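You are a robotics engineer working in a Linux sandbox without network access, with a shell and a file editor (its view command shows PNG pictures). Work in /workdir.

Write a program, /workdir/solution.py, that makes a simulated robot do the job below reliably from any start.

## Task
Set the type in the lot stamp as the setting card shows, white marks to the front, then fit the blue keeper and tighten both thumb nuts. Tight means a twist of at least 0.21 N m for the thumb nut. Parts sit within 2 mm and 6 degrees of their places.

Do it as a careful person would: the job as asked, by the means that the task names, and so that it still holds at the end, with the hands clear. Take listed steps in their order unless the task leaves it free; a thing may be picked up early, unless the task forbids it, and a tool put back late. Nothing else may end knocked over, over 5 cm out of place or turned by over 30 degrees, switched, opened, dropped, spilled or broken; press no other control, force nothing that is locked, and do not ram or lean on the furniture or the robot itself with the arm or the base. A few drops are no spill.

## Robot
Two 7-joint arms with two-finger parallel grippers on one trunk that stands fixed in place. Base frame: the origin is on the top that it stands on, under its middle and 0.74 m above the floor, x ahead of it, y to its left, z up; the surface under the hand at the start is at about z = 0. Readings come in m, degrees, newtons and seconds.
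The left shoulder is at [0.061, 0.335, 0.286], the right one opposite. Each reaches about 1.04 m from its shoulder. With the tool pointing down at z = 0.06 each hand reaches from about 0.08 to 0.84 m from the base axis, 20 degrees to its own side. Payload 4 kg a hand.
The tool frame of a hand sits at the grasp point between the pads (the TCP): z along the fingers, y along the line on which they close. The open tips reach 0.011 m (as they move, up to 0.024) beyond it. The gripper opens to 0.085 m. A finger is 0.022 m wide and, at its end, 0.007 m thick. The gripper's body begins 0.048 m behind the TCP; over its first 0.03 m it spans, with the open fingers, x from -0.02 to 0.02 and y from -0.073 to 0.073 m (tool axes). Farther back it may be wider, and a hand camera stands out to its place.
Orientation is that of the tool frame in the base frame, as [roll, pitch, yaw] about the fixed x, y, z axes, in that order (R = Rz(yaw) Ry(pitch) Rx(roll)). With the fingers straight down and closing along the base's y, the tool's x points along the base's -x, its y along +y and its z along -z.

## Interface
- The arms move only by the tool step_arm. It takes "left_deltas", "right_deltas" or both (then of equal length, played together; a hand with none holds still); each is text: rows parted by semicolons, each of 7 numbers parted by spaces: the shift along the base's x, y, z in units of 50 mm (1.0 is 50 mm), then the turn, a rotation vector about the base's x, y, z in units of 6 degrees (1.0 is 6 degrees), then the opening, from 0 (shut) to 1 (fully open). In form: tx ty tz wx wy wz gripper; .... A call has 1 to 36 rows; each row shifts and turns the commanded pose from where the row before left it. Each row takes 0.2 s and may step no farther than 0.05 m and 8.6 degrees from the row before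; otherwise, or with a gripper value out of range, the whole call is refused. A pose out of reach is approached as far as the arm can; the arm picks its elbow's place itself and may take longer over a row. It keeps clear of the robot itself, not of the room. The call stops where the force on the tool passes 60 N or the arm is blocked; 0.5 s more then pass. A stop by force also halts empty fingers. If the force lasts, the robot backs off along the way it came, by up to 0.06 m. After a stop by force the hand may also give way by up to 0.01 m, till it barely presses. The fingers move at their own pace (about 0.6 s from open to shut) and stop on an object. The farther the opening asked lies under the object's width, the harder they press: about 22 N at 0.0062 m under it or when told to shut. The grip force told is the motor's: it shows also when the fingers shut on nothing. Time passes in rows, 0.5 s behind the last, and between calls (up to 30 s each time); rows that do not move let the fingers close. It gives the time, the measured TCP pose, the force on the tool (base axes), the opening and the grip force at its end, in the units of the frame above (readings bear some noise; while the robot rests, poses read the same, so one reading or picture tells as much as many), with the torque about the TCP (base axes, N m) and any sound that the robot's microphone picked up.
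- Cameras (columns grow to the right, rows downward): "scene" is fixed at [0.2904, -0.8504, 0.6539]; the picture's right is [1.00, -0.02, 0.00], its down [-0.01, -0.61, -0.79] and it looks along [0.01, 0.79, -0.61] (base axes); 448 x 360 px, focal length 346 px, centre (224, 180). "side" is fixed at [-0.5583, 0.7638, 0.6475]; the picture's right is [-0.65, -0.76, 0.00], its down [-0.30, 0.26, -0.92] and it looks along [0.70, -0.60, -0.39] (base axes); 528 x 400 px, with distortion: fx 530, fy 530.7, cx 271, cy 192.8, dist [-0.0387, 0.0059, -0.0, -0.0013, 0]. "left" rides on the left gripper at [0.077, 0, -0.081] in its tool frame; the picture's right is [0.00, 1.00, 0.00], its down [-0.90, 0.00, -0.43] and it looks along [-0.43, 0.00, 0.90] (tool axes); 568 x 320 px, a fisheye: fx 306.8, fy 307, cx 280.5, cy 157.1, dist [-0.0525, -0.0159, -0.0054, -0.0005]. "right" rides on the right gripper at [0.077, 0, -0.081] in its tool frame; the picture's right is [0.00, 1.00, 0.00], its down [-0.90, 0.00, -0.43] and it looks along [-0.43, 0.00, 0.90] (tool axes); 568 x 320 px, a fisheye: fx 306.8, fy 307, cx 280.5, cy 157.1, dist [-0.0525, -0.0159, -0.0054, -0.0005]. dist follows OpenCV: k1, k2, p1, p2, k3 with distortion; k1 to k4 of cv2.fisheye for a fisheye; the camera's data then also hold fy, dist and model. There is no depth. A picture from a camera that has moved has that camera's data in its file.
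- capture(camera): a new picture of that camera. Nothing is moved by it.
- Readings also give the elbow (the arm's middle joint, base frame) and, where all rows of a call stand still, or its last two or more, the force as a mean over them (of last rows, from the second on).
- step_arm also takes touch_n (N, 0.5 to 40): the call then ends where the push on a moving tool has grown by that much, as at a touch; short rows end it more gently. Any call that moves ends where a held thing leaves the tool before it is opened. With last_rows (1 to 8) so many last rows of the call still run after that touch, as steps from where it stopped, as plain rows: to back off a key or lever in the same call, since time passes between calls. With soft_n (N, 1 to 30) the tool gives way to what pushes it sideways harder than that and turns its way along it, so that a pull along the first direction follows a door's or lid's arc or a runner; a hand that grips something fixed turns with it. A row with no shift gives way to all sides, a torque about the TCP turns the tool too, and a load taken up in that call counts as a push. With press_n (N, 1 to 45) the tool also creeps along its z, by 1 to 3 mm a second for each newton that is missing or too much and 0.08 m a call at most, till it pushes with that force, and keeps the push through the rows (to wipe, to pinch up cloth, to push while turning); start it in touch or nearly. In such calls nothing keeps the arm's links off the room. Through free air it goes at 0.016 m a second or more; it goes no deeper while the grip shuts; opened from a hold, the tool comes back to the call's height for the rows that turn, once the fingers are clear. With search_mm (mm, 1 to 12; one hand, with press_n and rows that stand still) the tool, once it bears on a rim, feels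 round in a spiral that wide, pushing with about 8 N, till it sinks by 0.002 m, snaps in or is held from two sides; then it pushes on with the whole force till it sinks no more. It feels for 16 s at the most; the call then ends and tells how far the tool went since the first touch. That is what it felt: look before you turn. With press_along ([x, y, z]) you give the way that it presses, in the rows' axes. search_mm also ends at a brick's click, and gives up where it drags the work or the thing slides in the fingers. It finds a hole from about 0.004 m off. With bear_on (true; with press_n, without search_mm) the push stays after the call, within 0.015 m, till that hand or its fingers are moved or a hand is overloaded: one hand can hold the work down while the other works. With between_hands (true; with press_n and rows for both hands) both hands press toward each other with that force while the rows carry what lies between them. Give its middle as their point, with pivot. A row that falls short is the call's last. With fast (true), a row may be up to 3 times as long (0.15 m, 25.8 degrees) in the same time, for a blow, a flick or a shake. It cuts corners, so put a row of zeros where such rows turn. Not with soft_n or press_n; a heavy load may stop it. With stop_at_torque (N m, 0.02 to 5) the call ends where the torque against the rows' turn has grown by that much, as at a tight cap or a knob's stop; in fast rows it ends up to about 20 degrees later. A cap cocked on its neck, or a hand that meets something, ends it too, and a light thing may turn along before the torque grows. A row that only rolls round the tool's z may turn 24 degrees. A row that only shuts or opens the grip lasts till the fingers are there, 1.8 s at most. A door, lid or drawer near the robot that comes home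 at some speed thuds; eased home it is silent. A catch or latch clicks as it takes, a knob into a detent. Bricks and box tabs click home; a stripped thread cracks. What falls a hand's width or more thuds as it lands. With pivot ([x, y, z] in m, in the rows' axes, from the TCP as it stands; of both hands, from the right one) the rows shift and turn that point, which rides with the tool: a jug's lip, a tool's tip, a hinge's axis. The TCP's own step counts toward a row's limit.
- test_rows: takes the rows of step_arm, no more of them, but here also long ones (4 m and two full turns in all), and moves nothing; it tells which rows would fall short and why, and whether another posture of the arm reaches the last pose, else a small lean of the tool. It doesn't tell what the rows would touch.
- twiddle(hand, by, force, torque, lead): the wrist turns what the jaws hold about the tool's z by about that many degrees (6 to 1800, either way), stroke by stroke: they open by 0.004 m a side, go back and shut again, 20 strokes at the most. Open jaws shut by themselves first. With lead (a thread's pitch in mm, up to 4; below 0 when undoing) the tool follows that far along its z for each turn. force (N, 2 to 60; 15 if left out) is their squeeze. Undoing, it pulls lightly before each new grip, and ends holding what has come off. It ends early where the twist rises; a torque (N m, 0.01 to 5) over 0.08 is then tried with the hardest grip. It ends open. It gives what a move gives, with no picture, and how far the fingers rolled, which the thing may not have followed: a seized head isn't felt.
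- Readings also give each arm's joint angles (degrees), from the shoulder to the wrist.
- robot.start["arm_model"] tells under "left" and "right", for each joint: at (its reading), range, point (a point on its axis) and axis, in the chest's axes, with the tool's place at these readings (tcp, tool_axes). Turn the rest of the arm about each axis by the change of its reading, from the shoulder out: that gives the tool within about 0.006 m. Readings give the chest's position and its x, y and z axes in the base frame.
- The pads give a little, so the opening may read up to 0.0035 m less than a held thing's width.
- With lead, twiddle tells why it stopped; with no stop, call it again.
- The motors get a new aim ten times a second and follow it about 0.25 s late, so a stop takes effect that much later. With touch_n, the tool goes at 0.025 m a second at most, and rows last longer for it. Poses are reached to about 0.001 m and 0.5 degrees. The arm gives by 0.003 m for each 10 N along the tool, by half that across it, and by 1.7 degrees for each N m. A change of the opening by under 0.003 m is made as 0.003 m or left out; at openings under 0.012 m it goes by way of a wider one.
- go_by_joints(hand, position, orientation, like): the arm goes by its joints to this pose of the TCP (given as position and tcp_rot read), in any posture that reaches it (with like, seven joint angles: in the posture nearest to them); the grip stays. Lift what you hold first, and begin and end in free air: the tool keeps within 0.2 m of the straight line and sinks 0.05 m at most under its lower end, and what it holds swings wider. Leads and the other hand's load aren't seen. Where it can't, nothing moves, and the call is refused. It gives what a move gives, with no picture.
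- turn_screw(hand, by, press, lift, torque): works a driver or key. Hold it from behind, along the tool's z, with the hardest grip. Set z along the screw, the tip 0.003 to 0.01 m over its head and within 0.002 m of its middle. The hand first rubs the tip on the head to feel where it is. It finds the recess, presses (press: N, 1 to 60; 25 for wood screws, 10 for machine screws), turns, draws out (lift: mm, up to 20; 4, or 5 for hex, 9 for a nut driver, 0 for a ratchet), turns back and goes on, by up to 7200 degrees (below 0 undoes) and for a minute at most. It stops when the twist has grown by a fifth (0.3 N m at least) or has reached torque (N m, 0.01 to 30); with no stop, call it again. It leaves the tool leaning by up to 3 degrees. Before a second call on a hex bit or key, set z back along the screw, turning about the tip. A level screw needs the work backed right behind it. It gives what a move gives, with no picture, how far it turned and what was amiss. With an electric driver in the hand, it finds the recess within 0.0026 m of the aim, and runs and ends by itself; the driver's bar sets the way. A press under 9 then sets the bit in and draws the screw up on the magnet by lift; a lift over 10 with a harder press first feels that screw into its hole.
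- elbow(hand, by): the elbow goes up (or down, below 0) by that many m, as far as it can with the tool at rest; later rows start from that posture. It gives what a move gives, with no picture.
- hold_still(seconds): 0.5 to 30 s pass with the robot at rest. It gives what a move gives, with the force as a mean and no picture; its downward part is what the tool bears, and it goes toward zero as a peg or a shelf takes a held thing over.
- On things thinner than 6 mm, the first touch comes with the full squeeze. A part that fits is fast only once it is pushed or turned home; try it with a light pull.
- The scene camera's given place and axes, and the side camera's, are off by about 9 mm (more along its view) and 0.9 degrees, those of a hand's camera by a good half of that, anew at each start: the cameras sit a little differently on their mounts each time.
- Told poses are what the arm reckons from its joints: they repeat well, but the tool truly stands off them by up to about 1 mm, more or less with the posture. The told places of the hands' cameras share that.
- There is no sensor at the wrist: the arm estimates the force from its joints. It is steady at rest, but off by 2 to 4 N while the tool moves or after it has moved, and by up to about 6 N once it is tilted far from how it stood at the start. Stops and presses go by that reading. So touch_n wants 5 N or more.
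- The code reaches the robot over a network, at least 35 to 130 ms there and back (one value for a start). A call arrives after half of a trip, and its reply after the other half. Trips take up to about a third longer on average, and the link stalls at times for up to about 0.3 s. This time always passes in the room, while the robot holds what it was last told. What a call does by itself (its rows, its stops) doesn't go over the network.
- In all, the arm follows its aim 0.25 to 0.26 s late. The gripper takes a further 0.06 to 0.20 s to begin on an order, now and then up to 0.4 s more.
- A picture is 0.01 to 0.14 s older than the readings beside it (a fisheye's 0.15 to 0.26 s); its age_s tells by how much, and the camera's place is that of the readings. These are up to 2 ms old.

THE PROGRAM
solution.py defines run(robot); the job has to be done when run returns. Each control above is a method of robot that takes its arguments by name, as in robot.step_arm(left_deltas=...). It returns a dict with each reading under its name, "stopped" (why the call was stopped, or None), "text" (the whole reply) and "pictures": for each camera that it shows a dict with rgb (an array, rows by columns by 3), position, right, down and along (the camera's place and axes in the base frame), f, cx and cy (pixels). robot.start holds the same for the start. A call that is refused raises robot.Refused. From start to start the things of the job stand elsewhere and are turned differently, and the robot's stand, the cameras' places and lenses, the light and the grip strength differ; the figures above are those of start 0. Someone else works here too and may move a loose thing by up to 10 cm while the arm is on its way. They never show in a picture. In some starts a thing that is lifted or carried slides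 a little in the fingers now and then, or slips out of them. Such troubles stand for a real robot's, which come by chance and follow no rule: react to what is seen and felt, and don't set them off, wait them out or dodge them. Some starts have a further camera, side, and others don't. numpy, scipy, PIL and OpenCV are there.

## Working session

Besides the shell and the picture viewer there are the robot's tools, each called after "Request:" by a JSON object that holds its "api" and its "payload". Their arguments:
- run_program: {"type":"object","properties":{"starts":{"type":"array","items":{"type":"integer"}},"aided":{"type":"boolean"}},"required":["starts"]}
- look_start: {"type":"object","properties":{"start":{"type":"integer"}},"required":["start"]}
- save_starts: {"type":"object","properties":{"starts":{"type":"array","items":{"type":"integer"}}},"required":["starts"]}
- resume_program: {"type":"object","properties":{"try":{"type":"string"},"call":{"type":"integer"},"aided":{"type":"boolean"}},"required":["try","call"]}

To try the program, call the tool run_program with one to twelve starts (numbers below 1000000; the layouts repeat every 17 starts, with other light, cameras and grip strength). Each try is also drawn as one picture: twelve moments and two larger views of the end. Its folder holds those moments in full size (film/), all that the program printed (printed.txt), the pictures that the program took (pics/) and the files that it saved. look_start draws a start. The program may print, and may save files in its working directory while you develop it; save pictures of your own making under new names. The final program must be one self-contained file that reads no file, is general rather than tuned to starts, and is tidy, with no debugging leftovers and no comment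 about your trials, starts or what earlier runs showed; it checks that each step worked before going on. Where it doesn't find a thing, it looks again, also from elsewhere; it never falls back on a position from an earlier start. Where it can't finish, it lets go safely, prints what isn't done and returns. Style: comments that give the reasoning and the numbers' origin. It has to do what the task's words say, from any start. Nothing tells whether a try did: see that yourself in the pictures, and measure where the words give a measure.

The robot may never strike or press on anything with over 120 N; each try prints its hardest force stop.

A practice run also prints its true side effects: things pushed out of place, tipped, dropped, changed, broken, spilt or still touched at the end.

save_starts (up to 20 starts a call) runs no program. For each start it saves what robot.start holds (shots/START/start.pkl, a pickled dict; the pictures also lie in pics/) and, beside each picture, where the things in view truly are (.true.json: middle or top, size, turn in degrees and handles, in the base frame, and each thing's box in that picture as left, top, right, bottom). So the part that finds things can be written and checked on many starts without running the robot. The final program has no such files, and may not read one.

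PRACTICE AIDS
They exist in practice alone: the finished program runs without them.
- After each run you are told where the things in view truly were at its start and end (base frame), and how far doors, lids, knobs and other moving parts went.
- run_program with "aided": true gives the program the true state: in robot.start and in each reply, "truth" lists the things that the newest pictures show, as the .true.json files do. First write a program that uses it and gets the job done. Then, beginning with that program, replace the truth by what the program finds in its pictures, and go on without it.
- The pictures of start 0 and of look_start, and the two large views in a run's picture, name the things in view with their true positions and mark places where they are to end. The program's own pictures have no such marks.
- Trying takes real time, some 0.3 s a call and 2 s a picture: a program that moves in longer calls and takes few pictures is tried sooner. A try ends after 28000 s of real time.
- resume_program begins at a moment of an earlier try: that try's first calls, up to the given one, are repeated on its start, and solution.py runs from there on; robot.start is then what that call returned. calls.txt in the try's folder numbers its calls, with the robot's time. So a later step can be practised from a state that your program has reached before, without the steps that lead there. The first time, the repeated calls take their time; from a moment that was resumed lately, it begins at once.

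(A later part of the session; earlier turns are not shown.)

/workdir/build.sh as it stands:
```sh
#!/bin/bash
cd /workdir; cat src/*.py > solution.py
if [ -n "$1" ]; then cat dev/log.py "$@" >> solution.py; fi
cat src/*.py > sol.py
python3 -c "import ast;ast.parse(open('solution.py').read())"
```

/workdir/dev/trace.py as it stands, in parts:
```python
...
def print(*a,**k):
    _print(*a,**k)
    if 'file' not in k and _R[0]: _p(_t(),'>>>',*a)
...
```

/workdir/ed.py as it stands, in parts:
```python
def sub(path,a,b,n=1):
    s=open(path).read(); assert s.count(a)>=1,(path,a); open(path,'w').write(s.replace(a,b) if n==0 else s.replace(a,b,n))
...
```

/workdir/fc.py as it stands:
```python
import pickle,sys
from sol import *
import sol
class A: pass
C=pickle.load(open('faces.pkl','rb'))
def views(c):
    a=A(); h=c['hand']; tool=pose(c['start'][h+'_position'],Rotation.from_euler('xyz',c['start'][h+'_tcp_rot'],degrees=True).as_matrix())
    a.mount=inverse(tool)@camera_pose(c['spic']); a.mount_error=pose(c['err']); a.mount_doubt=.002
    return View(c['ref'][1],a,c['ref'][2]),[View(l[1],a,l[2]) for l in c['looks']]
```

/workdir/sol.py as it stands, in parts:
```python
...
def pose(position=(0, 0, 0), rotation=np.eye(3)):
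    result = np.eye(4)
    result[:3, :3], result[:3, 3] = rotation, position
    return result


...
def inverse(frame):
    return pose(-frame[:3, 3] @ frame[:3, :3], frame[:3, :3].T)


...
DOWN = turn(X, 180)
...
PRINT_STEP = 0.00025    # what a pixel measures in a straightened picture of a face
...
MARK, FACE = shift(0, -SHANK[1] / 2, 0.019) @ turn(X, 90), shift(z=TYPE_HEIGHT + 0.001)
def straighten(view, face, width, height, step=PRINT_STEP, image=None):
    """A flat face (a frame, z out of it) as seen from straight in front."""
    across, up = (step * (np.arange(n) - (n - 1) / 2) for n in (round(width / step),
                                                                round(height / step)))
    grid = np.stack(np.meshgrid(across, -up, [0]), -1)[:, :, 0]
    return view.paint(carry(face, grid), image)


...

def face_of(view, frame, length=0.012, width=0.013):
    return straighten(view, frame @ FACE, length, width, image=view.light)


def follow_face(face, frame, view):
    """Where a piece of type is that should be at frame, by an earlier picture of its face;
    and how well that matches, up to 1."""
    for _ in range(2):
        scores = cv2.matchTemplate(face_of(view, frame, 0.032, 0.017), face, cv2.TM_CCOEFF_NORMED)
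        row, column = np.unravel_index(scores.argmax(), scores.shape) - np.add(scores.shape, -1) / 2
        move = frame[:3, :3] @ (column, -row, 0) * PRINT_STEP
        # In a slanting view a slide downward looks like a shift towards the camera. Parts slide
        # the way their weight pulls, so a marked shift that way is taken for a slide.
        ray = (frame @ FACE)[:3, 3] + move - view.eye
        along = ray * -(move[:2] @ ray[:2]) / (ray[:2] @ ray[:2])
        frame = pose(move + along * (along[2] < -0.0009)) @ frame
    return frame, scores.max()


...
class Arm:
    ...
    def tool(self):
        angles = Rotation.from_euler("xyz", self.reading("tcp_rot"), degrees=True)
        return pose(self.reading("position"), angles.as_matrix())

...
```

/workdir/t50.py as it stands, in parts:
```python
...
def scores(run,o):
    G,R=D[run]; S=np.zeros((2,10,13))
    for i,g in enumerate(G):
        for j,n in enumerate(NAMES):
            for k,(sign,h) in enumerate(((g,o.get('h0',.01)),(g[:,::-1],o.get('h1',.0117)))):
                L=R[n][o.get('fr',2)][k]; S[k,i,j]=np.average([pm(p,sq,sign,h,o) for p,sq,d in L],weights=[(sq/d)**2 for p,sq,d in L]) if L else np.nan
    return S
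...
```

View /workdir/m.png

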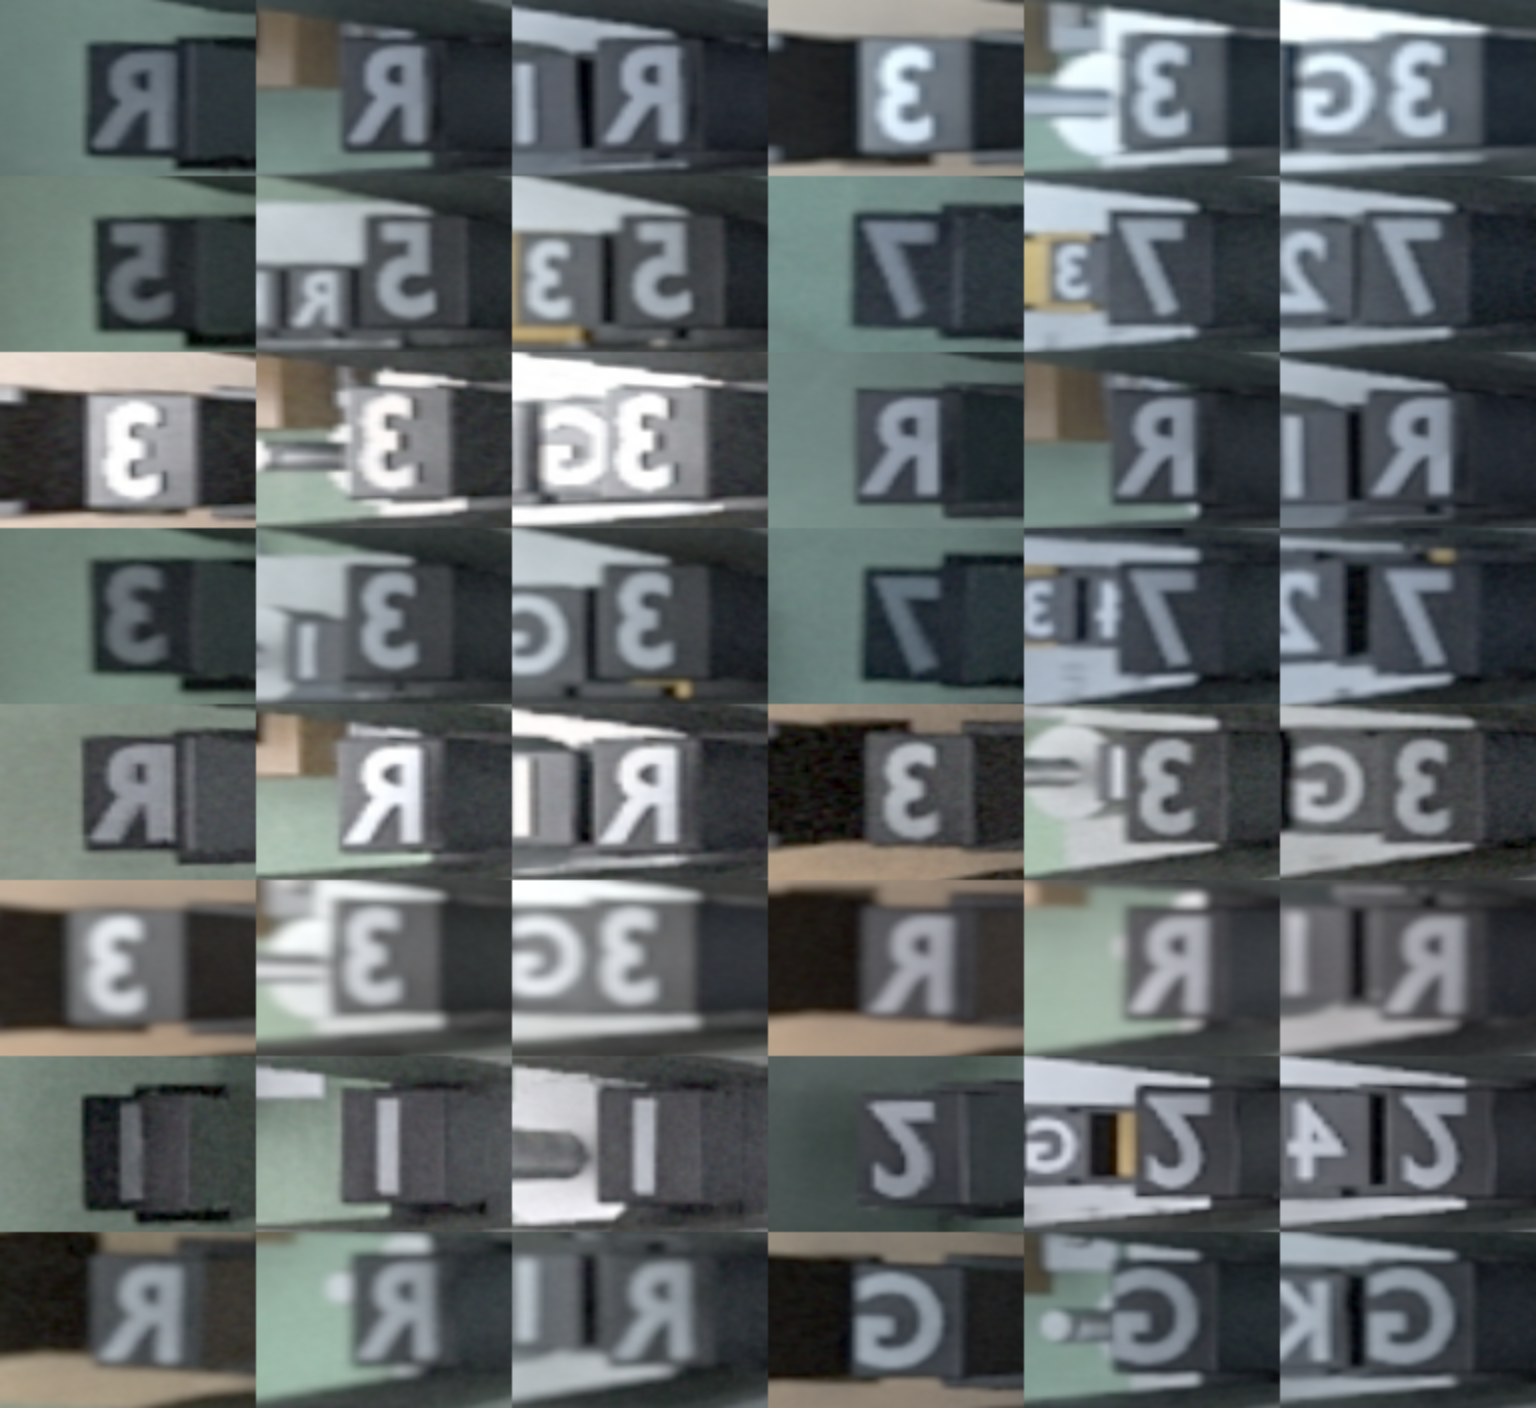

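```bash
cd /workdir; cat > t69.py <<'E'
from fc import *
def make(L,W,Y,pen,hp=0):
    def pic(v,f,l,w):
        if not hp: return face_of(v,f,l,w)
        im=face_of(v,f,l+.004,w+.004); return (im-cv2.GaussianBlur(im,(0,0),hp))[8:-8,8:-8]
    def follow(face,frame,view):
        for _ in range(2):
            s=cv2.matchTemplate(pic(view,frame,.020+L,W+2*Y),face,cv2.TM_CCOEFF_NORMED)
            q=s-pen*np.abs(np.arange(s.shape[1])-(s.shape[1]-1)/2)/4
            i=np.unravel_index(q.argmax(),s.shape); row,column=i-np.add(s.shape,-1)/2
            move=frame[:3,:3]@(column,-row,0)*PRINT_STEP
            ray=(frame@FACE)[:3,3]+move-view.eye
            along=ray*-(move[:2]@ray[:2])/(ray[:2]@ray[:2])
            frame=pose(move+along*(along[2]<-.0009))@frame
        return frame,s[i]
    return (lambda v,f:pic(v,f,L,W)),follow
M={'old':make(.012,.013,.002,0),'pen':make(.012,.013,.001,.02),'10x12':make(.010,.012,.002,0),'10x12p':make(.010,.012,.001,.02),'9x12p':make(.009,.012,.001,.02),'hp':make(.010,.012,.001,.02,4),'hp12':make(.012,.013,.001,.02,4)}
R={k:[] for k in M}; names=[]; tr=[]
for c in C:
    r,V=views(c)
    for k,(ref,fo) in M.items():
        face=ref(r,r.tool@c['hold']); h=c['hold']
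        for v in V:
            f,s=fo(face,v.tool@h,v); h=inverse(v.tool)@f; R[k].append([*((DOWN@h)[:3,3]-(DOWN@c['hold'])[:3,3])*1000,s])
    for l in c['looks']: names.append((c['run'][5:],l[0])); tr.append([*((DOWN@l[3])[:3,3]-(DOWN@c['hold'])[:3,3])*1000,l[4]])
R={k:np.array(v) for k,v in R.items()}; tr=np.array(tr); med=np.median(list(R.values()),0)
for k,v in R.items():
    e=norm((v-med)[:,[0,2]],axis=1); print(k,'score',np.percentile(v[:,3],(0,1,5,50)).round(2),'dev>1',(e>1).sum(),'>.5',(e>.5).sum(),'sd x',v[abs(med[:,0])+abs(med[:,2])<1.5,0].std().round(2),'y',np.percentile(abs(v[:,1]),(50,99,100)).round(2))
for i,n in enumerate(names):
    if max(norm((v[i]-med[i])[[0,2]]) for v in [*R.values(),tr])>1.2: print(n,'tr',tr[i].round(1)[[0,2]],' | '.join('%s %.1f %.1f %.2f'%(k,v[i,0],v[i,2],v[i,3]) for k,v in R.items()))
E
export OMP_NUM_THREADS=1 OPENBLAS_NUM_THREADS=1; time python3 t69.py
```

```text
old score [0.14 0.24 0.47 0.92] dev>1 52 >.5 78 sd x 2.08 y [0.43 2.4  5.05]
pen score [-0.01  0.21  0.45  0.92] dev>1 25 >.5 48 sd x 1.04 y [0.25 1.5  2.03]
10x12 score [0.2  0.45 0.71 0.97] dev>1 25 >.5 33 sd x 1.29 y [0.25 2.04 3.5 ]
10x12p score [0.15 0.4  0.72 0.97] dev>1 5 >.5 19 sd x 0.24 y [0.25 1.5  2.05]
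9x12p score [0.25 0.56 0.8  0.98] dev>1 12 >.5 28 sd x 0.23 y [0.25 1.25 1.75]
hp score [0.49 0.68 0.79 0.94] dev>1 12 >.5 23 sd x 0.22 y [0.25 1.4  1.75]
hp12 score [0.47 0.62 0.71 0.89] dev>1 12 >.5 29 sd x 0.23 y [0.25 1.5  2.  ]
('046_start37', 195) tr [0. 0.] old 0.5 0.0 0.93 | pen 0.5 0.0 0.93 | 10x12 -0.5 -1.1 0.96 | 10x12p -0.5 -1.1 0.96 | 9x12p 0.5 0.0 0.97 | hp 0.5 0.0 0.94 | hp12 0.5 0.0 0.88
('046_start37', 216) tr [-0.5  0. ] old -10.5 0.0 0.55 | pen -0.0 -0.0 0.26 | 10x12 0.2 -0.0 0.70 | 10x12p -0.0 -0.0 0.70 | 9x12p -0.0 -0.0 0.90 | hp -0.0 -0.0 0.81 | hp12 -0.0 -0.0 0.66
('046_start37', 219) tr [-0.7  0. ] old -11.2 -10.7 0.48 | pen -0.2 0.0 0.95 | 10x12 -0.2 0.0 0.97 | 10x12p -0.2 0.0 0.97 | 9x12p -0.0 -0.0 0.97 | hp -0.2 0.0 0.94 | hp12 -0.2 0.0 0.89
('046_start38', 297) tr [-0.3 -0.9] old -1.0 -1.2 0.63 | pen -0.8 -1.2 0.63 | 10x12 0.2 0.0 0.80 | 10x12p 0.5 0.0 0.80 | 9x12p 0.2 0.0 0.83 | hp 0.2 0.0 0.70 | hp12 -0.0 -0.0 0.65
('049_start41', 292) tr [0.5 0. ] old -8.4 -1.2 0.60 | pen -8.2 -1.1 0.60 | 10x12 -8.4 -1.2 0.57 | 10x12p 0.7 0.1 0.47 | 9x12p 0.5 0.1 0.71 | hp 0.0 0.0 0.83 | hp12 -0.2 -0.0 0.66
('049_start41', 295) tr [0. 0.] old -9.7 -1.3 0.64 | pen -9.7 -1.3 0.64 | 10x12 -7.4 -8.0 0.81 | 10x12p 0.2 0.0 0.76 | 9x12p 0.2 0.0 0.90 | hp 0.0 0.0 0.80 | hp12 0.0 0.0 0.63
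('049_start43', 205) tr [-0.2  0. ] old 0.5 -0.0 0.18 | pen 0.5 -0.0 0.18 | 10x12 -0.0 -1.1 0.53 | 10x12p 1.0 -0.0 0.49 | 9x12p 0.7 -0.0 0.66 | hp 0.0 0.0 0.79 | hp12 0.0 0.0 0.72
('049_start43', 208) tr [-0.2  0. ] old 0.5 -0.0 0.71 | pen 0.5 -0.0 0.71 | 10x12 -0.8 -1.1 0.84 | 10x12p 0.5 -0.0 0.82 | 9x12p 0.2 -0.0 0.90 | hp 0.2 -0.0 0.81 | hp12 0.2 -0.0 0.77
('049_start43', 228) tr [0.3 0. ] old -9.5 -0.0 0.17 | pen -0.0 -0.0 -0.01 | 10x12 -8.5 -0.0 0.20 | 10x12p 0.5 0.0 0.15 | 9x12p 0.5 0.0 0.33 | hp 0.2 0.0 0.69 | hp12 -0.0 -0.0 0.65
('049_start43', 231) tr [0.3 0. ] old -10.5 -0.0 0.73 | pen 0.5 0.0 0.66 | 10x12 -8.8 -7.8 0.70 | 10x12p 0.2 0.0 0.76 | 9x12p 0.0 0.0 0.81 | hp 0.2 0.0 0.90 | hp12 0.2 0.0 0.87
('049_start43', 274) tr [ 0.  -2.8] old -10.7 0.0 0.41 | pen -10.5 0.0 0.35 | 10x12 0.0 -3.2 0.39 | 10x12p 0.3 -3.0 0.39 | 9x12p 0.0 -3.2 0.56 | hp 0.0 -2.5 0.70 | hp12 0.3 -2.5 0.60
('049_start43', 277) tr [-0.2 -2.8] old -19.5 0.1 0.78 | pen -19.5 0.1 0.78 | 10x12 -0.5 -3.2 0.67 | 10x12p -0.2 -3.0 0.67 | 9x12p -0.5 -3.2 0.75 | hp 0.0 -2.5 0.75 | hp12 0.3 -2.5 0.69
('049_start43', 297) tr [0.7 0. ] old -2.0 0.0 0.33 | pen -1.0 0.0 0.30 | 10x12 -2.5 0.0 0.33 | 10x12p -0.0 0.0 0.26 | 9x12p 0.7 -0.0 0.39 | hp -0.0 0.0 0.58 | hp12 -0.0 0.0 0.57
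('049_start43', 300) tr [0.7 0. ] old -7.0 0.0 0.85 | pen -6.7 0.0 0.85 | 10x12 -7.0 0.0 0.85 | 10x12p -6.7 0.0 0.84 | 9x12p -6.7 0.0 0.81 | hp 0.0 0.0 0.64 | hp12 0.0 0.0 0.61
('049_start43', 320) tr [0.5 0. ] old -11.0 -0.0 0.25 | pen -0.5 -0.0 0.19 | 10x12 1.0 0.0 0.25 | 10x12p 0.7 0.0 0.25 | 9x12p 1.0 0.0 0.46 | hp -0.0 0.0 0.66 | hp12 -0.0 0.0 0.63
('049_start43', 323) tr [0.2 0. ] old -20.0 -0.1 0.86 | pen 0.0 0.0 0.67 | 10x12 0.2 0.0 0.73 | 10x12p 0.2 0.0 0.73 | 9x12p 0.5 0.0 0.77 | hp 0.0 0.0 0.83 | hp12 0.0 0.0 0.80
('049_start44', 331) tr [0.8 0. ] old -8.2 0.0 0.68 | pen -8.0 0.0 0.67 | 10x12 0.5 -0.0 0.70 | 10x12p 0.5 -0.0 0.70 | 9x12p 0.2 -0.0 0.81 | hp 0.0 -0.0 0.91 | hp12 0.0 -0.0 0.87
('049_start44', 354) tr [0.2 0. ] old -0.5 -1.0 0.97 | pen -0.5 -1.0 0.97 | 10x12 0.5 -0.0 0.98 | 10x12p 0.5 -0.0 0.98 | 9x12p 0.2 -0.0 0.99 | hp 0.5 -0.0 0.95 | hp12 0.5 -0.0 0.89
('049_start46', 303) tr [0. 0.] old -8.2 -0.0 0.21 | pen -7.5 -0.0 0.21 | 10x12 0.7 0.0 0.42 | 10x12p 0.7 0.0 0.42 | 9x12p 0.5 0.0 0.68 | hp -0.0 -0.0 0.72 | hp12 -0.0 -0.0 0.61
('049_start46', 306) tr [-0.2  0. ] old -8.3 -8.4 0.84 | pen -7.5 -7.6 0.85 | 10x12 -0.0 -0.0 0.95 | 10x12p 0.2 0.0 0.95 | 9x12p -0.0 -0.0 0.98 | hp 0.2 0.0 0.90 | hp12 0.5 0.0 0.88
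('049_start47', 200) tr [0.8 0. ] old 0.0 -2.2 0.30 | pen 0.5 -1.7 0.27 | 10x12 0.0 -2.4 0.49 | 10x12p 0.0 -2.5 0.48 | 9x12p 0.0 -2.0 0.49 | hp 0.0 0.0 0.68 | hp12 0.0 0.0 0.67
('049_start47', 203) tr [0.5 0. ] old -1.2 -2.2 0.66 | pen -0.7 -1.7 0.65 | 10x12 -1.5 -2.4 0.72 | 10x12p -1.5 -2.5 0.72 | 9x12p -1.2 -2.0 0.76 | hp -0.0 0.0 0.66 | hp12 -0.0 0.0 0.68
('049_start47', 225) tr [0.7 0. ] old -6.5 0.0 0.41 | pen -6.2 0.0 0.29 | 10x12 -6.5 0.0 0.48 | 10x12p -0.0 0.0 0.16 | 9x12p 0.2 0.0 0.29 | hp 0.2 0.0 0.70 | hp12 -0.0 0.0 0.69
('049_start47', 228) tr [0.7 0. ] old -10.7 0.0 0.56 | pen -10.7 0.0 0.69 | 10x12 -11.0 0.0 0.59 | 10x12p 0.5 0.0 0.79 | 9x12p 0.2 0.0 0.84 | hp 0.5 0.0 0.87 | hp12 0.5 0.0 0.85
('049_start47', 296) tr [0.5 0. ] old -6.2 -0.0 0.38 | pen -6.2 -0.0 0.38 | 10x12 0.7 0.0 0.49 | 10x12p 0.7 0.0 0.49 | 9x12p 0.5 0.0 0.65 | hp -0.0 0.0 0.70 | hp12 -0.0 0.0 0.62
('049_start47', 299) tr [0.5 0. ] old -7.7 -0.0 0.76 | pen -7.5 -0.0 0.76 | 10x12 -8.5 -0.0 0.71 | 10x12p -7.2 -0.0 0.70 | 9x12p 0.5 0.0 0.56 | hp -0.0 0.0 0.82 | hp12 -0.0 0.0 0.76
('049_start47', 321) tr [0.5 0. ] old -15.8 0.0 0.24 | pen -5.8 0.0 0.22 | 10x12 -17.0 0.0 0.48 | 10x12p 0.0 -1.0 0.38 | 9x12p 0.0 -1.0 0.59 | hp -0.0 0.0 0.76 | hp12 -0.0 0.0 0.73
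('049_start47', 324) tr [0.5 0. ] old -21.3 0.0 0.79 | pen -5.8 -5.9 0.81 | 10x12 -22.5 0.0 0.77 | 10x12p -0.5 -1.0 0.89 | 9x12p -0.5 -1.0 0.93 | hp -0.0 0.0 0.90 | hp12 -0.0 0.0 0.88
('049_start47', 346) tr [0.2 0. ] old -15.7 0.0 0.43 | pen 0.5 0.0 0.22 | 10x12 0.5 0.0 0.51 | 10x12p 0.5 0.0 0.51 | 9x12p 0.3 0.0 0.62 | hp -0.0 0.0 0.80 | hp12 -0.0 0.0 0.73
('049_start47', 349) tr [0.2 0. ] old -15.7 -3.2 0.64 | pen 0.5 0.0 0.80 | 10x12 0.2 0.0 0.92 | 10x12p 0.2 0.0 0.92 | 9x12p 0.2 0.0 0.96 | hp 0.2 0.0 0.86 | hp12 -0.0 0.0 0.82
('049_start47', 424) tr [0.3 0. ] old -9.8 0.0 0.80 | pen -9.5 0.0 0.80 | 10x12 -9.8 0.0 0.77 | 10x12p -9.5 0.0 0.77 | 9x12p 1.2 0.0 0.58 | hp -0.3 0.0 0.72 | hp12 -0.3 0.0 0.77
('049_start48', 402) tr [1.2 0.3] old -0.0 0.0 0.72 | pen -0.0 0.0 0.72 | 10x12 -0.0 0.0 0.79 | 10x12p -0.0 0.0 0.79 | 9x12p -0.0 0.0 0.85 | hp -0.0 0.0 0.85 | hp12 -0.0 0.0 0.84
('049_start49', 222) tr [0.5 0. ] old -6.2 -0.0 0.34 | pen -0.0 0.0 0.26 | 10x12 -6.0 -0.0 0.42 | 10x12p -0.0 0.0 0.41 | 9x12p -0.0 0.0 0.57 | hp -0.0 0.0 0.69 | hp12 -0.0 0.0 0.68
('049_start49', 225) tr [0.5 0. ] old -11.2 -0.0 0.74 | pen -0.0 0.0 0.62 | 10x12 -6.0 -5.9 0.70 | 10x12p -0.0 0.0 0.73 | 9x12p -0.0 0.0 0.79 | hp 0.2 0.0 0.79 | hp12 0.2 0.0 0.75
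('049_start49', 347) tr [0.5 0. ] old 0.0 -1.0 0.40 | pen 0.0 -1.0 0.40 | 10x12 -0.2 -1.0 0.70 | 10x12p 0.8 0.0 0.69 | 9x12p 0.8 0.0 0.84 | hp 0.5 0.0 0.85 | hp12 0.5 0.0 0.73
('049_start49', 350) tr [0.5 0. ] old 0.0 -1.0 0.81 | pen 0.0 -1.0 0.81 | 10x12 -0.2 -1.0 0.87 | 10x12p 0.7 0.0 0.86 | 9x12p 0.7 0.0 0.91 | hp 0.7 0.0 0.75 | hp12 0.7 0.0 0.67
('049_start49', 398) tr [1.4 0.4] old 0.2 0.1 0.33 | pen 0.5 0.1 0.33 | 10x12 0.5 0.1 0.29 | 10x12p 0.2 0.1 0.28 | 9x12p 0.2 0.1 0.25 | hp 0.5 0.1 0.59 | hp12 0.2 0.1 0.64
('049_start49', 423) tr [0. 0.] old -9.2 -0.0 0.62 | pen -0.0 0.0 0.59 | 10x12 0.2 0.0 0.78 | 10x12p 0.2 0.0 0.78 | 9x12p 0.2 0.0 0.87 | hp -0.0 0.0 0.93 | hp12 -0.0 0.0 0.88
('049_start50', 428) tr [ 0.  -1.3] old 0.5 -0.0 0.87 | pen 0.2 -0.0 0.86 | 10x12 0.2 -0.0 0.93 | 10x12p 0.2 -0.0 0.93 | 9x12p 0.2 -0.0 0.96 | hp 0.2 -0.0 0.93 | hp12 0.2 -0.0 0.89
('049_start50', 431) tr [ 0.  -1.3] old 0.5 -0.0 0.85 | pen 0.5 -0.0 0.85 | 10x12 0.5 -0.0 0.91 | 10x12p 0.5 -0.0 0.91 | 9x12p 0.5 -0.0 0.95 | hp 0.2 -0.0 0.95 | hp12 0.2 -0.0 0.93
('049_start51', 155) tr [ 0.4 -2.8] old 1.3 -7.3 0.80 | pen 0.6 -2.4 0.74 | 10x12 0.6 -2.4 0.76 | 10x12p 0.6 -2.4 0.76 | 9x12p 0.6 -2.4 0.76 | hp 0.6 -2.4 0.90 | hp12 0.6 -2.4 0.87
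('049_start51', 203) tr [0.3 0. ] old -0.8 -0.9 0.67 | pen 0.2 -0.0 0.66 | 10x12 -1.0 -1.2 0.76 | 10x12p -1.0 -1.2 0.76 | 9x12p 0.3 -0.0 0.83 | hp -0.0 -0.0 0.84 | hp12 -0.3 -0.0 0.78
('049_start51', 274) tr [0.8 0. ] old -10.3 -0.0 0.14 | pen -0.3 -0.0 0.11 | 10x12 -0.0 -0.9 0.28 | 10x12p -0.0 -0.9 0.28 | 9x12p 0.7 -0.0 0.48 | hp -0.3 -0.0 0.72 | hp12 -0.3 -0.0 0.69
('049_start51', 277) tr [0.3 0. ] old -10.5 -0.0 0.65 | pen -0.0 -0.0 0.56 | 10x12 -1.0 -0.9 0.75 | 10x12p -1.0 -0.9 0.75 | 9x12p -0.0 -0.0 0.82 | hp -0.3 -0.0 0.88 | hp12 -0.0 -0.0 0.84
('049_start51', 297) tr [ 0.  -0.9] old -5.3 -0.0 0.40 | pen -5.0 -0.0 0.40 | 10x12 -5.5 -0.0 0.49 | 10x12p -5.3 -0.0 0.48 | 9x12p 0.7 -0.0 0.53 | hp -0.0 -0.0 0.64 | hp12 -0.0 -0.0 0.62
('049_start51', 300) tr [ 0.  -0.9] old -8.0 -0.0 0.78 | pen -8.0 -0.0 0.78 | 10x12 -8.3 -0.0 0.77 | 10x12p -8.0 -0.0 0.76 | 9x12p 0.7 -0.0 0.59 | hp -0.0 -0.0 0.71 | hp12 -0.0 -0.0 0.71
('049_start51', 406) tr [ 0.1 -0.9] old -11.0 -0.0 0.40 | pen 0.2 0.0 0.14 | 10x12 0.7 0.0 0.30 | 10x12p 0.7 0.0 0.30 | 9x12p 0.7 0.0 0.44 | hp 0.0 -0.0 0.62 | hp12 0.0 -0.0 0.64
('049_start51', 409) tr [-0.2 -0.9] old -11.3 -1.0 0.71 | pen 0.0 -0.0 0.62 | 10x12 0.0 -0.0 0.72 | 10x12p 0.0 -0.0 0.72 | 9x12p 0.0 -0.0 0.76 | hp 0.0 -0.0 0.83 | hp12 0.0 -0.0 0.84
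('049_start51', 539) tr [0.2 0. ] old 0.1 -13.8 0.70 | pen -0.0 -0.0 0.56 | 10x12 -0.2 0.0 0.59 | 10x12p -0.2 0.0 0.59 | 9x12p -0.2 0.0 0.64 | hp -0.0 -0.0 0.80 | hp12 -0.0 -0.0 0.80
('049_start51', 562) tr [0.8 0. ] old -9.0 -0.0 0.74 | pen -8.7 -0.0 0.74 | 10x12 -8.7 -0.0 0.71 | 10x12p 0.7 0.0 0.57 | 9x12p 0.7 0.0 0.70 | hp -0.0 -0.0 0.76 | hp12 -0.0 -0.0 0.76
('053_start54', 192) tr [ 0.  -1.3] old 0.7 0.0 0.44 | pen 0.7 0.0 0.44 | 10x12 0.7 0.0 0.88 | 10x12p 0.7 0.0 0.88 | 9x12p 0.5 0.0 0.96 | hp 0.2 0.0 0.84 | hp12 0.2 0.0 0.75
('053_start54', 195) tr [-0.2 -1.3] old 0.5 0.0 0.89 | pen 0.5 0.0 0.89 | 10x12 0.5 0.0 0.98 | 10x12p 0.5 0.0 0.98 | 9x12p 0.5 0.0 0.98 | hp 0.5 0.0 0.87 | hp12 0.5 0.0 0.77
('053_start55', 169) tr [-1.2 -0.2] old -0.0 0.0 0.92 | pen -0.0 0.0 0.92 | 10x12 -0.0 0.0 0.98 | 10x12p -0.0 0.0 0.98 | 9x12p -0.0 0.0 0.99 | hp 0.0 0.0 0.88 | hp12 0.0 0.0 0.84
('053_start55', 172) tr [-1.2 -0.2] old 0.0 0.0 0.93 | pen 0.0 0.0 0.93 | 10x12 0.0 0.0 0.98 | 10x12p 0.0 0.0 0.98 | 9x12p 0.0 0.0 0.99 | hp 0.0 0.0 0.95 | hp12 0.0 -0.0 0.90
('053_start55', 242) tr [-1.3  0. ] old -0.2 -0.0 0.98 | pen 0.0 0.0 0.98 | 10x12 -0.2 -0.0 0.99 | 10x12p 0.0 0.0 0.99 | 9x12p 0.0 0.0 0.99 | hp 0.0 0.0 0.97 | hp12 0.0 0.0 0.94
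('053_start55', 333) tr [-1.5  0. ] old -0.2 0.0 0.94 | pen 0.0 0.0 0.93 | 10x12 -0.2 0.0 0.97 | 10x12p -0.2 0.0 0.97 | 9x12p -0.2 0.0 0.97 | hp -0.2 0.0 0.95 | hp12 -0.2 0.0 0.92
('053_start55', 336) tr [-1.5  0. ] old -0.2 0.0 0.95 | pen -0.2 0.0 0.95 | 10x12 -0.2 0.0 0.97 | 10x12p -0.2 0.0 0.97 | 9x12p -0.2 0.0 0.97 | hp -0.2 0.0 0.96 | hp12 -0.2 0.0 0.92
('053_start58', 152) tr [-1.  -0.1] old 0.2 0.0 0.98 | pen 0.2 0.0 0.98 | 10x12 0.2 0.0 0.98 | 10x12p 0.2 0.0 0.98 | 9x12p 0.2 0.0 0.99 | hp 0.2 0.0 0.96 | hp12 0.2 0.0 0.96
('053_start58', 155) tr [-1.  -0.1] old 0.2 0.0 0.98 | pen 0.2 0.0 0.98 | 10x12 0.2 0.0 0.98 | 10x12p 0.2 0.0 0.98 | 9x12p 0.2 0.0 0.98 | hp 0.2 0.0 0.93 | hp12 0.2 0.0 0.91
('053_start58', 276) tr [-1.3 -0.2] old -0.0 -0.0 0.99 | pen -0.0 -0.0 0.99 | 10x12 -0.0 -0.0 0.99 | 10x12p -0.0 -0.0 0.99 | 9x12p -0.0 -0.0 0.99 | hp 0.2 0.0 0.93 | hp12 -0.0 -0.0 0.86
('053_start58', 296) tr [-1.3  0. ] old -0.0 0.0 0.98 | pen -0.0 0.0 0.98 | 10x12 -0.0 0.0 0.99 | 10x12p -0.0 0.0 0.99 | 9x12p -0.0 0.0 0.99 | hp -0.0 0.0 0.96 | hp12 -0.0 0.0 0.93
('053_start58', 345) tr [-1.5 -0.4] old 0.0 -0.0 0.98 | pen 0.0 -0.0 0.98 | 10x12 -0.2 -0.1 0.99 | 10x12p 0.0 -0.0 0.99 | 9x12p 0.0 -0.0 0.99 | hp 0.0 -0.0 0.97 | hp12 0.0 -0.0 0.92
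('053_start59', 203) tr [0.5 0. ] old 0.5 -1.4 0.21 | pen 0.2 -1.4 0.20 | 10x12 -0.3 -1.7 0.58 | 10x12p -0.0 -1.4 0.57 | 9x12p 0.7 0.0 0.69 | hp -0.0 0.0 0.85 | hp12 -0.0 0.0 0.72
('053_start59', 206) tr [0.3 0. ] old -1.5 -1.4 0.89 | pen -1.5 -1.4 0.89 | 10x12 -1.5 -1.7 0.85 | 10x12p -1.0 -1.4 0.85 | 9x12p 0.2 0.0 0.90 | hp -0.0 0.0 0.87 | hp12 -0.3 0.0 0.82
('053_start59', 228) tr [0.7 0. ] old -11.2 0.0 0.46 | pen -0.0 0.0 0.11 | 10x12 0.2 -0.0 0.39 | 10x12p 0.2 -0.0 0.39 | 9x12p 0.2 -0.0 0.63 | hp -0.0 0.0 0.77 | hp12 -0.0 0.0 0.67
('053_start59', 231) tr [0.7 0. ] old -13.2 0.0 0.72 | pen -0.0 0.0 0.95 | 10x12 -0.0 0.0 0.99 | 10x12p -0.0 0.0 0.99 | 9x12p -0.0 0.0 0.99 | hp 0.2 -0.0 0.94 | hp12 0.2 -0.0 0.93
('053_start59', 281) tr [-0.2 -1.1] old -0.7 -1.4 0.93 | pen -0.7 -1.4 0.93 | 10x12 0.2 -0.0 0.98 | 10x12p 0.2 -0.0 0.98 | 9x12p 0.2 -0.0 0.98 | hp 0.5 -0.0 0.91 | hp12 0.5 -0.0 0.91
('053_start59', 326) tr [-0.2 -1.1] old 0.5 0.0 0.70 | pen 0.5 0.0 0.70 | 10x12 0.5 0.0 0.77 | 10x12p 0.5 0.0 0.77 | 9x12p 0.5 0.0 0.86 | hp 0.2 0.0 0.89 | hp12 0.2 0.0 0.85
('053_start62', 237) tr [0.5 0. ] old -8.5 0.0 0.52 | pen -8.2 0.0 0.46 | 10x12 -8.2 0.0 0.60 | 10x12p 0.0 0.0 0.32 | 9x12p 0.5 -0.0 0.51 | hp 0.0 0.0 0.71 | hp12 0.0 0.0 0.68
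('053_start62', 240) tr [0.5 0. ] old -12.2 0.0 0.72 | pen -12.2 0.0 0.57 | 10x12 -12.2 0.0 0.48 | 10x12p 0.2 -0.0 0.89 | 9x12p 0.2 -0.0 0.90 | hp 0.5 -0.0 0.88 | hp12 0.5 -0.0 0.85
('055_start113', 215) tr [-0.2 -1. ] old 0.2 -0.0 0.87 | pen 0.5 -0.0 0.87 | 10x12 0.5 -0.0 0.98 | 10x12p 0.5 -0.0 0.98 | 9x12p 0.5 -0.0 0.99 | hp 0.5 -0.0 0.90 | hp12 0.2 -0.0 0.84
('055_start113', 333) tr [0. 0.] old -9.0 -1.0 0.73 | pen 0.5 0.0 0.62 | 10x12 0.2 0.0 0.92 | 10x12p 0.2 0.0 0.92 | 9x12p 0.2 0.0 0.98 | hp -0.0 -0.0 0.85 | hp12 -0.0 -0.0 0.73
('055_start79', 207) tr [0.8 0. ] old -0.1 -1.5 0.22 | pen -0.0 -1.2 0.21 | 10x12 -0.1 -1.2 0.70 | 10x12p -0.1 -0.9 0.69 | 9x12p 0.5 0.0 0.83 | hp -0.0 0.0 0.83 | hp12 -0.0 0.0 0.70
('055_start79', 210) tr [0.3 0. ] old -1.6 -1.5 0.96 | pen -1.0 -1.2 0.96 | 10x12 -1.1 -1.2 0.95 | 10x12p -0.8 -0.9 0.95 | 9x12p 0.3 -0.0 0.96 | hp -0.0 0.0 0.92 | hp12 -0.0 0.0 0.90
('055_start79', 447) tr [0.8 0. ] old -0.3 -0.9 0.96 | pen 0.5 0.0 0.96 | 10x12 0.5 0.0 0.98 | 10x12p 0.5 0.0 0.98 | 9x12p 0.5 0.0 0.98 | hp 0.5 0.0 0.96 | hp12 0.2 0.0 0.90
('055_start80', 415) tr [-0.5  0. ] old -9.2 0.0 0.64 | pen 0.2 -0.0 0.64 | 10x12 0.0 -0.0 0.88 | 10x12p 0.0 -0.0 0.88 | 9x12p 0.0 -0.0 0.97 | hp 0.0 -0.0 0.89 | hp12 0.0 -0.0 0.82
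('057_start10', 299) tr [ 0.  -1.1] old 0.0 -1.1 0.34 | pen 0.0 -1.1 0.34 | 10x12 0.0 -1.1 0.78 | 10x12p 0.0 -1.1 0.78 | 9x12p 0.7 0.0 0.91 | hp 0.3 0.0 0.86 | hp12 0.3 0.0 0.76
('057_start10', 302) tr [ 0.  -1.1] old -0.5 -1.1 0.97 | pen -0.5 -1.1 0.97 | 10x12 -0.5 -1.1 0.98 | 10x12p -0.5 -1.1 0.98 | 9x12p 0.5 -0.0 0.99 | hp 0.5 0.0 0.96 | hp12 0.5 0.0 0.89
('057_start10', 1036) tr [ 0.  -1.4] old 0.7 0.0 0.85 | pen 0.7 0.0 0.85 | 10x12 0.7 0.0 0.92 | 10x12p 0.7 0.0 0.92 | 9x12p 0.7 0.0 0.96 | hp 0.7 0.0 0.89 | hp12 0.7 0.0 0.84
('057_start10', 1039) tr [-0.3 -1.4] old 1.0 0.0 0.85 | pen 0.7 0.0 0.85 | 10x12 0.7 0.0 0.93 | 10x12p 0.7 0.0 0.93 | 9x12p 0.7 0.0 0.96 | hp 0.7 0.0 0.92 | hp12 0.7 0.0 0.90
('057_start3', 632) tr [-3.5  0. ] old 0.0 -0.0 0.62 | pen 0.0 -0.0 0.62 | 10x12 -0.2 -0.0 0.95 | 10x12p -0.2 -0.0 0.95 | 9x12p -0.2 -0.0 0.97 | hp 0.0 -0.0 0.84 | hp12 0.0 -0.0 0.76
('057_start3', 638) tr [-7.3  0. ] old -0.5 -0.0 0.85 | pen -0.5 -0.0 0.85 | 10x12 -0.2 -0.0 0.96 | 10x12p -0.2 -0.0 0.96 | 9x12p -0.2 -0.0 0.98 | hp -0.2 -0.0 0.92 | hp12 -0.2 -0.0 0.86
('057_start3', 1736) tr [0. 0.] old 0.4 -9.8 0.40 | pen 0.1 -1.1 0.35 | 10x12 0.2 0.0 0.64 | 10x12p 0.2 0.0 0.64 | 9x12p -0.0 -0.0 0.80 | hp -0.0 -0.0 0.82 | hp12 0.2 0.0 0.68
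('057_start7', 732) tr [ 0.2 -2.1] old 0.2 -17.2 0.51 | pen 1.1 -1.2 0.32 | 10x12 0.1 -1.7 0.59 | 10x12p 0.1 -1.7 0.59 | 9x12p 0.1 -1.5 0.78 | hp 0.3 -1.5 0.81 | hp12 0.6 -1.5 0.58
('059_start2', 548) tr [-1.9 -0.6] old -0.2 -0.1 0.98 | pen -0.0 -0.0 0.98 | 10x12 -0.0 -0.0 0.99 | 10x12p -0.0 -0.0 0.99 | 9x12p -0.0 -0.0 0.99 | hp -0.0 -0.0 0.97 | hp12 -0.0 -0.0 0.95
('059_start2', 551) tr [-1.9 -0.6] old -0.0 -0.0 0.98 | pen -0.0 -0.0 0.98 | 10x12 -0.0 -0.0 0.99 | 10x12p -0.0 -0.0 0.99 | 9x12p -0.0 -0.0 0.99 | hp -0.0 -0.0 0.97 | hp12 -0.0 -0.0 0.96
('059_start8', 321) tr [-1.8  0. ] old -0.7 -0.0 0.85 | pen -0.7 -0.0 0.85 | 10x12 -0.5 -0.0 0.92 | 10x12p -0.5 -0.0 0.92 | 9x12p -0.2 -0.0 0.93 | hp -0.2 -0.0 0.83 | hp12 -0.5 -0.0 0.77
('059_start8', 324) tr [-4.3  0. ] old -0.5 -0.0 0.71 | pen -0.5 -0.0 0.71 | 10x12 -0.5 -0.0 0.92 | 10x12p -0.5 -0.0 0.92 | 9x12p -0.2 -0.0 0.93 | hp -0.2 -0.0 0.73 | hp12 -0.2 -0.0 0.63
('059_start8', 330) tr [-6.8  0. ] old -0.7 -0.0 0.84 | pen -0.7 -0.0 0.84 | 10x12 -0.5 -0.0 0.91 | 10x12p -0.5 -0.0 0.91 | 9x12p -0.2 -0.0 0.93 | hp -0.2 -0.0 0.85 | hp12 -0.5 -0.0 0.81
('059_start8', 518) tr [-8.5 -1.2] old -7.7 -1.1 0.59 | pen -7.7 -1.1 0.59 | 10x12 0.0 -0.0 0.73 | 10x12p 0.0 -0.0 0.73 | 9x12p 0.0 -0.0 0.84 | hp -0.2 -0.0 0.73 | hp12 -0.2 -0.0 0.59
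('059_start8', 524) tr [-8.  -6.6] old -7.2 -6.3 0.88 | pen -7.2 -6.3 0.88 | 10x12 -0.2 -0.0 0.88 | 10x12p -0.2 -0.0 0.88 | 9x12p 0.0 -0.0 0.88 | hp 0.0 -0.0 0.82 | hp12 0.0 -0.0 0.72
('059_start8', 820) tr [-2.7 -0.8] old -1.7 -0.5 0.99 | pen -1.4 -0.4 0.98 | 10x12 -1.4 -0.4 0.98 | 10x12p -1.4 -0.4 0.98 | 9x12p -1.4 -0.4 0.98 | hp -1.7 -0.5 0.93 | hp12 -1.7 -0.5 0.93
real	0m22.385s
user	0m21.849s
sys	0m0.528s
```

```bash
cd /workdir; sed -i "s/^M={.*/M={'hp':make(.010,.012,.001,.02,4),'hp0':make(.010,.012,.001,0,4),'hp0y':make(.010,.012,.002,0,4),'hp3':make(.010,.012,.001,0,3),'hp6':make(.010,.012,.001,0,6)}/; s/\[\*R.values(),tr\])>1.2/R.values())>1.2 or R['hp0'][i,3]<.62 or med[i,2]<-3.5/" t69.py; export OMP_NUM_THREADS=1 OPENBLAS_NUM_THREADS=1; time python3 t69.py
```

```text
hp score [0.49 0.68 0.79 0.94] dev>1 1 >.5 1 sd x 0.22 y [0.25 1.4  1.75]
hp0 score [0.58 0.68 0.79 0.94] dev>1 0 >.5 0 sd x 0.23 y [0.25 1.4  1.75]
hp0y score [0.58 0.68 0.79 0.94] dev>1 0 >.5 0 sd x 0.23 y [0.25 1.4  1.75]
hp3 score [0.61 0.68 0.79 0.93] dev>1 0 >.5 0 sd x 0.23 y [0.25 1.4  1.75]
hp6 score [0.52 0.65 0.78 0.94] dev>1 0 >.5 0 sd x 0.23 y [0.25 1.4  1.75]
('046_start38', 224) tr [0. 0.] hp -0.5 -0.0 0.49 | hp0 -12.0 -0.0 0.66 | hp0y -12.0 -0.0 0.65 | hp3 -12.0 -0.0 0.64 | hp6 -12.0 -0.0 0.64
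('049_start43', 297) tr [0.7 0. ] hp -0.0 0.0 0.58 | hp0 -0.0 0.0 0.58 | hp0y -0.0 0.0 0.58 | hp3 -0.0 0.0 0.63 | hp6 -0.0 0.0 0.52
('049_start49', 398) tr [1.4 0.4] hp 0.5 0.1 0.59 | hp0 0.5 0.1 0.59 | hp0y 0.5 0.1 0.59 | hp3 0.5 0.1 0.61 | hp6 0.5 0.1 0.54
('055_start79', 230) tr [ 0.3 -9.6] hp 0.2 -9.4 0.89 | hp0 0.4 -9.4 0.89 | hp0y -0.1 -9.8 0.90 | hp3 0.4 -9.4 0.89 | hp6 -0.1 -9.7 0.89
('055_start79', 233) tr [ 0.3 -9.6] hp 0.2 -9.4 0.96 | hp0 0.2 -9.4 0.96 | hp0y -0.1 -9.8 0.96 | hp3 0.2 -9.4 0.95 | hp6 -0.1 -9.7 0.97
('055_start96', 158) tr [-0.1 -7.8] hp -0.0 -7.8 0.95 | hp0 -0.0 -7.8 0.95 | hp0y -0.0 -7.8 0.95 | hp3 -0.0 -7.8 0.94 | hp6 -0.0 -7.8 0.96
('055_start96', 161) tr [-0.1 -7.8] hp -0.0 -7.8 0.96 | hp0 -0.0 -7.8 0.96 | hp0y -0.0 -7.8 0.96 | hp3 -0.0 -7.8 0.95 | hp6 -0.0 -7.8 0.97
real	0m20.680s
user	0m19.958s
sys	0m0.716s
```

```bash
cd /workdir; cat > t70.py <<'E'
from fc import *
rows=[]
for c in C:
    if (c['run'][5:],c['looks'][0][0]) in [('046_start38',224),('046_start38',221),('049_start43',297),('049_start49',398)]:
        r,V=views(c); ims=[]
        for v in [r]+V[:2]:
            im=straighten(v,v.tool@c['hold']@FACE,.040,.022); ims.append(np.clip(255*(im/255)**.6,0,255))
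        rows.append(np.hstack(ims))
cv2.imwrite('m.png',cv2.resize(np.vstack(rows).astype(np.uint8)[...,::-1],None,fx=2,fy=2))
E
python3 t70.py
```

```text
(no output)
```

View /workdir/m.png

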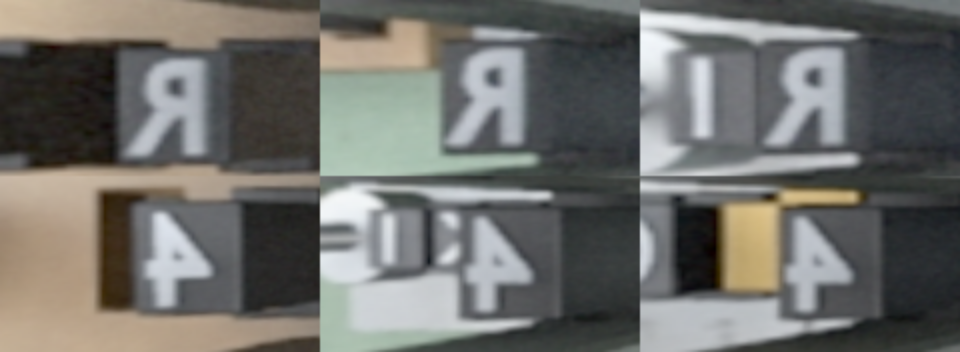

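```bash
cd /workdir; cp -r src src_bak11; cat ed.py | head -30; cat > e.py <<'E'
from ed import *
sub(V,'''def face_of(view, frame, length=0.012, width=0.013):
    return straighten(view, frame @ FACE, length, width, image=view.light)
''','''def face_of(view, frame, length=0.010, width=0.012):
    """The fine detail of a piece's face, short of its rim: the rest changes with the light and
    with what lies behind it."""
    patch = straighten(view, frame @ FACE, length + 0.004, width + 0.004, image=view.light)
    return (patch - cv2.GaussianBlur(patch, (0, 0), 3))[8:-8, 8:-8]
''')
sub(V,'''        scores = cv2.matchTemplate(face_of(view, frame, 0.032, 0.017), face, cv2.TM_CCOEFF_NORMED)
        row, column = np.unravel_index(scores.argmax(), scores.shape) - np.add(scores.shape, -1) / 2
''','''        scores = cv2.matchTemplate(face_of(view, frame, 0.030, 0.015), face, cv2.TM_CCOEFF_NORMED)
        # The type already set stands close by, so a match 10 mm away has to be better by 0.1.
        merits = scores - np.abs(np.linspace(-0.1, 0.1, scores.shape[1]))
        row, column = np.unravel_index(merits.argmax(), scores.shape) - np.add(scores.shape, -1) / 2
''')
E
python3 e.py; ./build.sh dev/trace.py dev/stress2.py; cat dev/stress2.py; sed -i "s/^M={.*/M={'hp':make(.010,.012,.001,.02,4),'new':(face_of,follow_face),'hp3':make(.010,.012,.001,0,3)}/; s/R\['hp0'\]/R['new']/" t69.py; export OMP_NUM_THREADS=1 OPENBLAS_NUM_THREADS=1; python3 t69.py
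```

```text
def sub(path,a,b,n=1):
    s=open(path).read(); assert s.count(a)>=1,(path,a); open(path,'w').write(s.replace(a,b) if n==0 else s.replace(a,b,n))
def cut(path,a,b,new):
    s=open(path).read(); i=s.index(a); j=len(s) if b is None else s.index(b,i+1); open(path,'w').write(s[:i]+new+s[j:])
G,V,A,R,S,P,J=['src/'+x+'.py' for x in('10_geometry','20_vision','30_arm','40_room','50_survey','60_grasp','70_job')]
# dev only: let go of the load now and then, in the middle of a move
_rng=np.random.default_rng(); _plan={}; _play=Arm.play; _lift=lift
RATE={TYPE:.4,SPACER:.1,NUT:.1,KEEPER:.1}
def lift(arm):
    _plan.clear()
    if _rng.random()<RATE[arm.load.shape]: _plan['rows']=int(_rng.uniform(3,13))
    return _lift(arm)
def _stress(self,steps,**k):
    if self.load is not None and 'rows' in _plan and np.any(steps):
        n=_plan['rows']
        if n>=len(steps): _plan['rows']-=len(steps)
        else:
            _plan.clear(); r=_play(self,steps[:n],**k) if n else None
            if r: return r
            part=self.load; self.load=None; self.grip=self.opening+.006; _p(_t(),'DROP at',_c(self.tool@self.hold))
            _play(self,(list(steps[n:n+2])+[np.zeros(6)]*3)[:4]); self.grip=0; self.load=part
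            raise Trouble(f"the {part.name} has slipped out of the fingers")
    return _play(self,steps,**k)
Arm.play=_stress
hp score [0.53 0.66 0.76 0.9 ] dev>1 1 >.5 1 sd x 0.22 y [0.35 1.25 2.  ]
new score [0.61 0.68 0.79 0.93] dev>1 0 >.5 2 sd x 0.22 y [0.25 1.4  1.75]
hp3 score [0.25 0.63 0.74 0.89] dev>1 2 >.5 2 sd x 0.22 y [0.38 1.25 2.  ]
('046_start38', 224) tr [0. 0.] hp -0.5 -4.8 0.53 | new -12.0 -0.0 0.64 | hp3 -12.0 -0.0 0.62
('049_start49', 222) tr [0.5 0. ] hp -0.0 0.0 0.68 | new -0.0 0.0 0.68 | hp3 -0.1 -13.8 0.25
('049_start49', 225) tr [0.5 0. ] hp 0.2 0.0 0.75 | new 0.2 0.0 0.77 | hp3 -0.1 -13.8 0.26
('049_start49', 398) tr [1.4 0.4] hp 0.5 0.1 0.64 | new 0.5 0.1 0.61 | hp3 0.5 0.1 0.62
('055_start79', 230) tr [ 0.3 -9.6] hp -0.1 -10.0 0.86 | new 0.2 -9.4 0.89 | hp3 -0.1 -10.0 0.85
('055_start79', 233) tr [ 0.3 -9.6] hp -0.3 -10.0 0.92 | new 0.2 -9.4 0.95 | hp3 -0.3 -10.0 0.90
('055_start96', 158) tr [-0.1 -7.8] hp -0.0 -7.8 0.90 | new -0.0 -7.8 0.94 | hp3 -0.0 -7.8 0.88
('055_start96', 161) tr [-0.1 -7.8] hp -0.0 -7.8 0.91 | new -0.0 -7.8 0.95 | hp3 -0.0 -7.8 0.89
```

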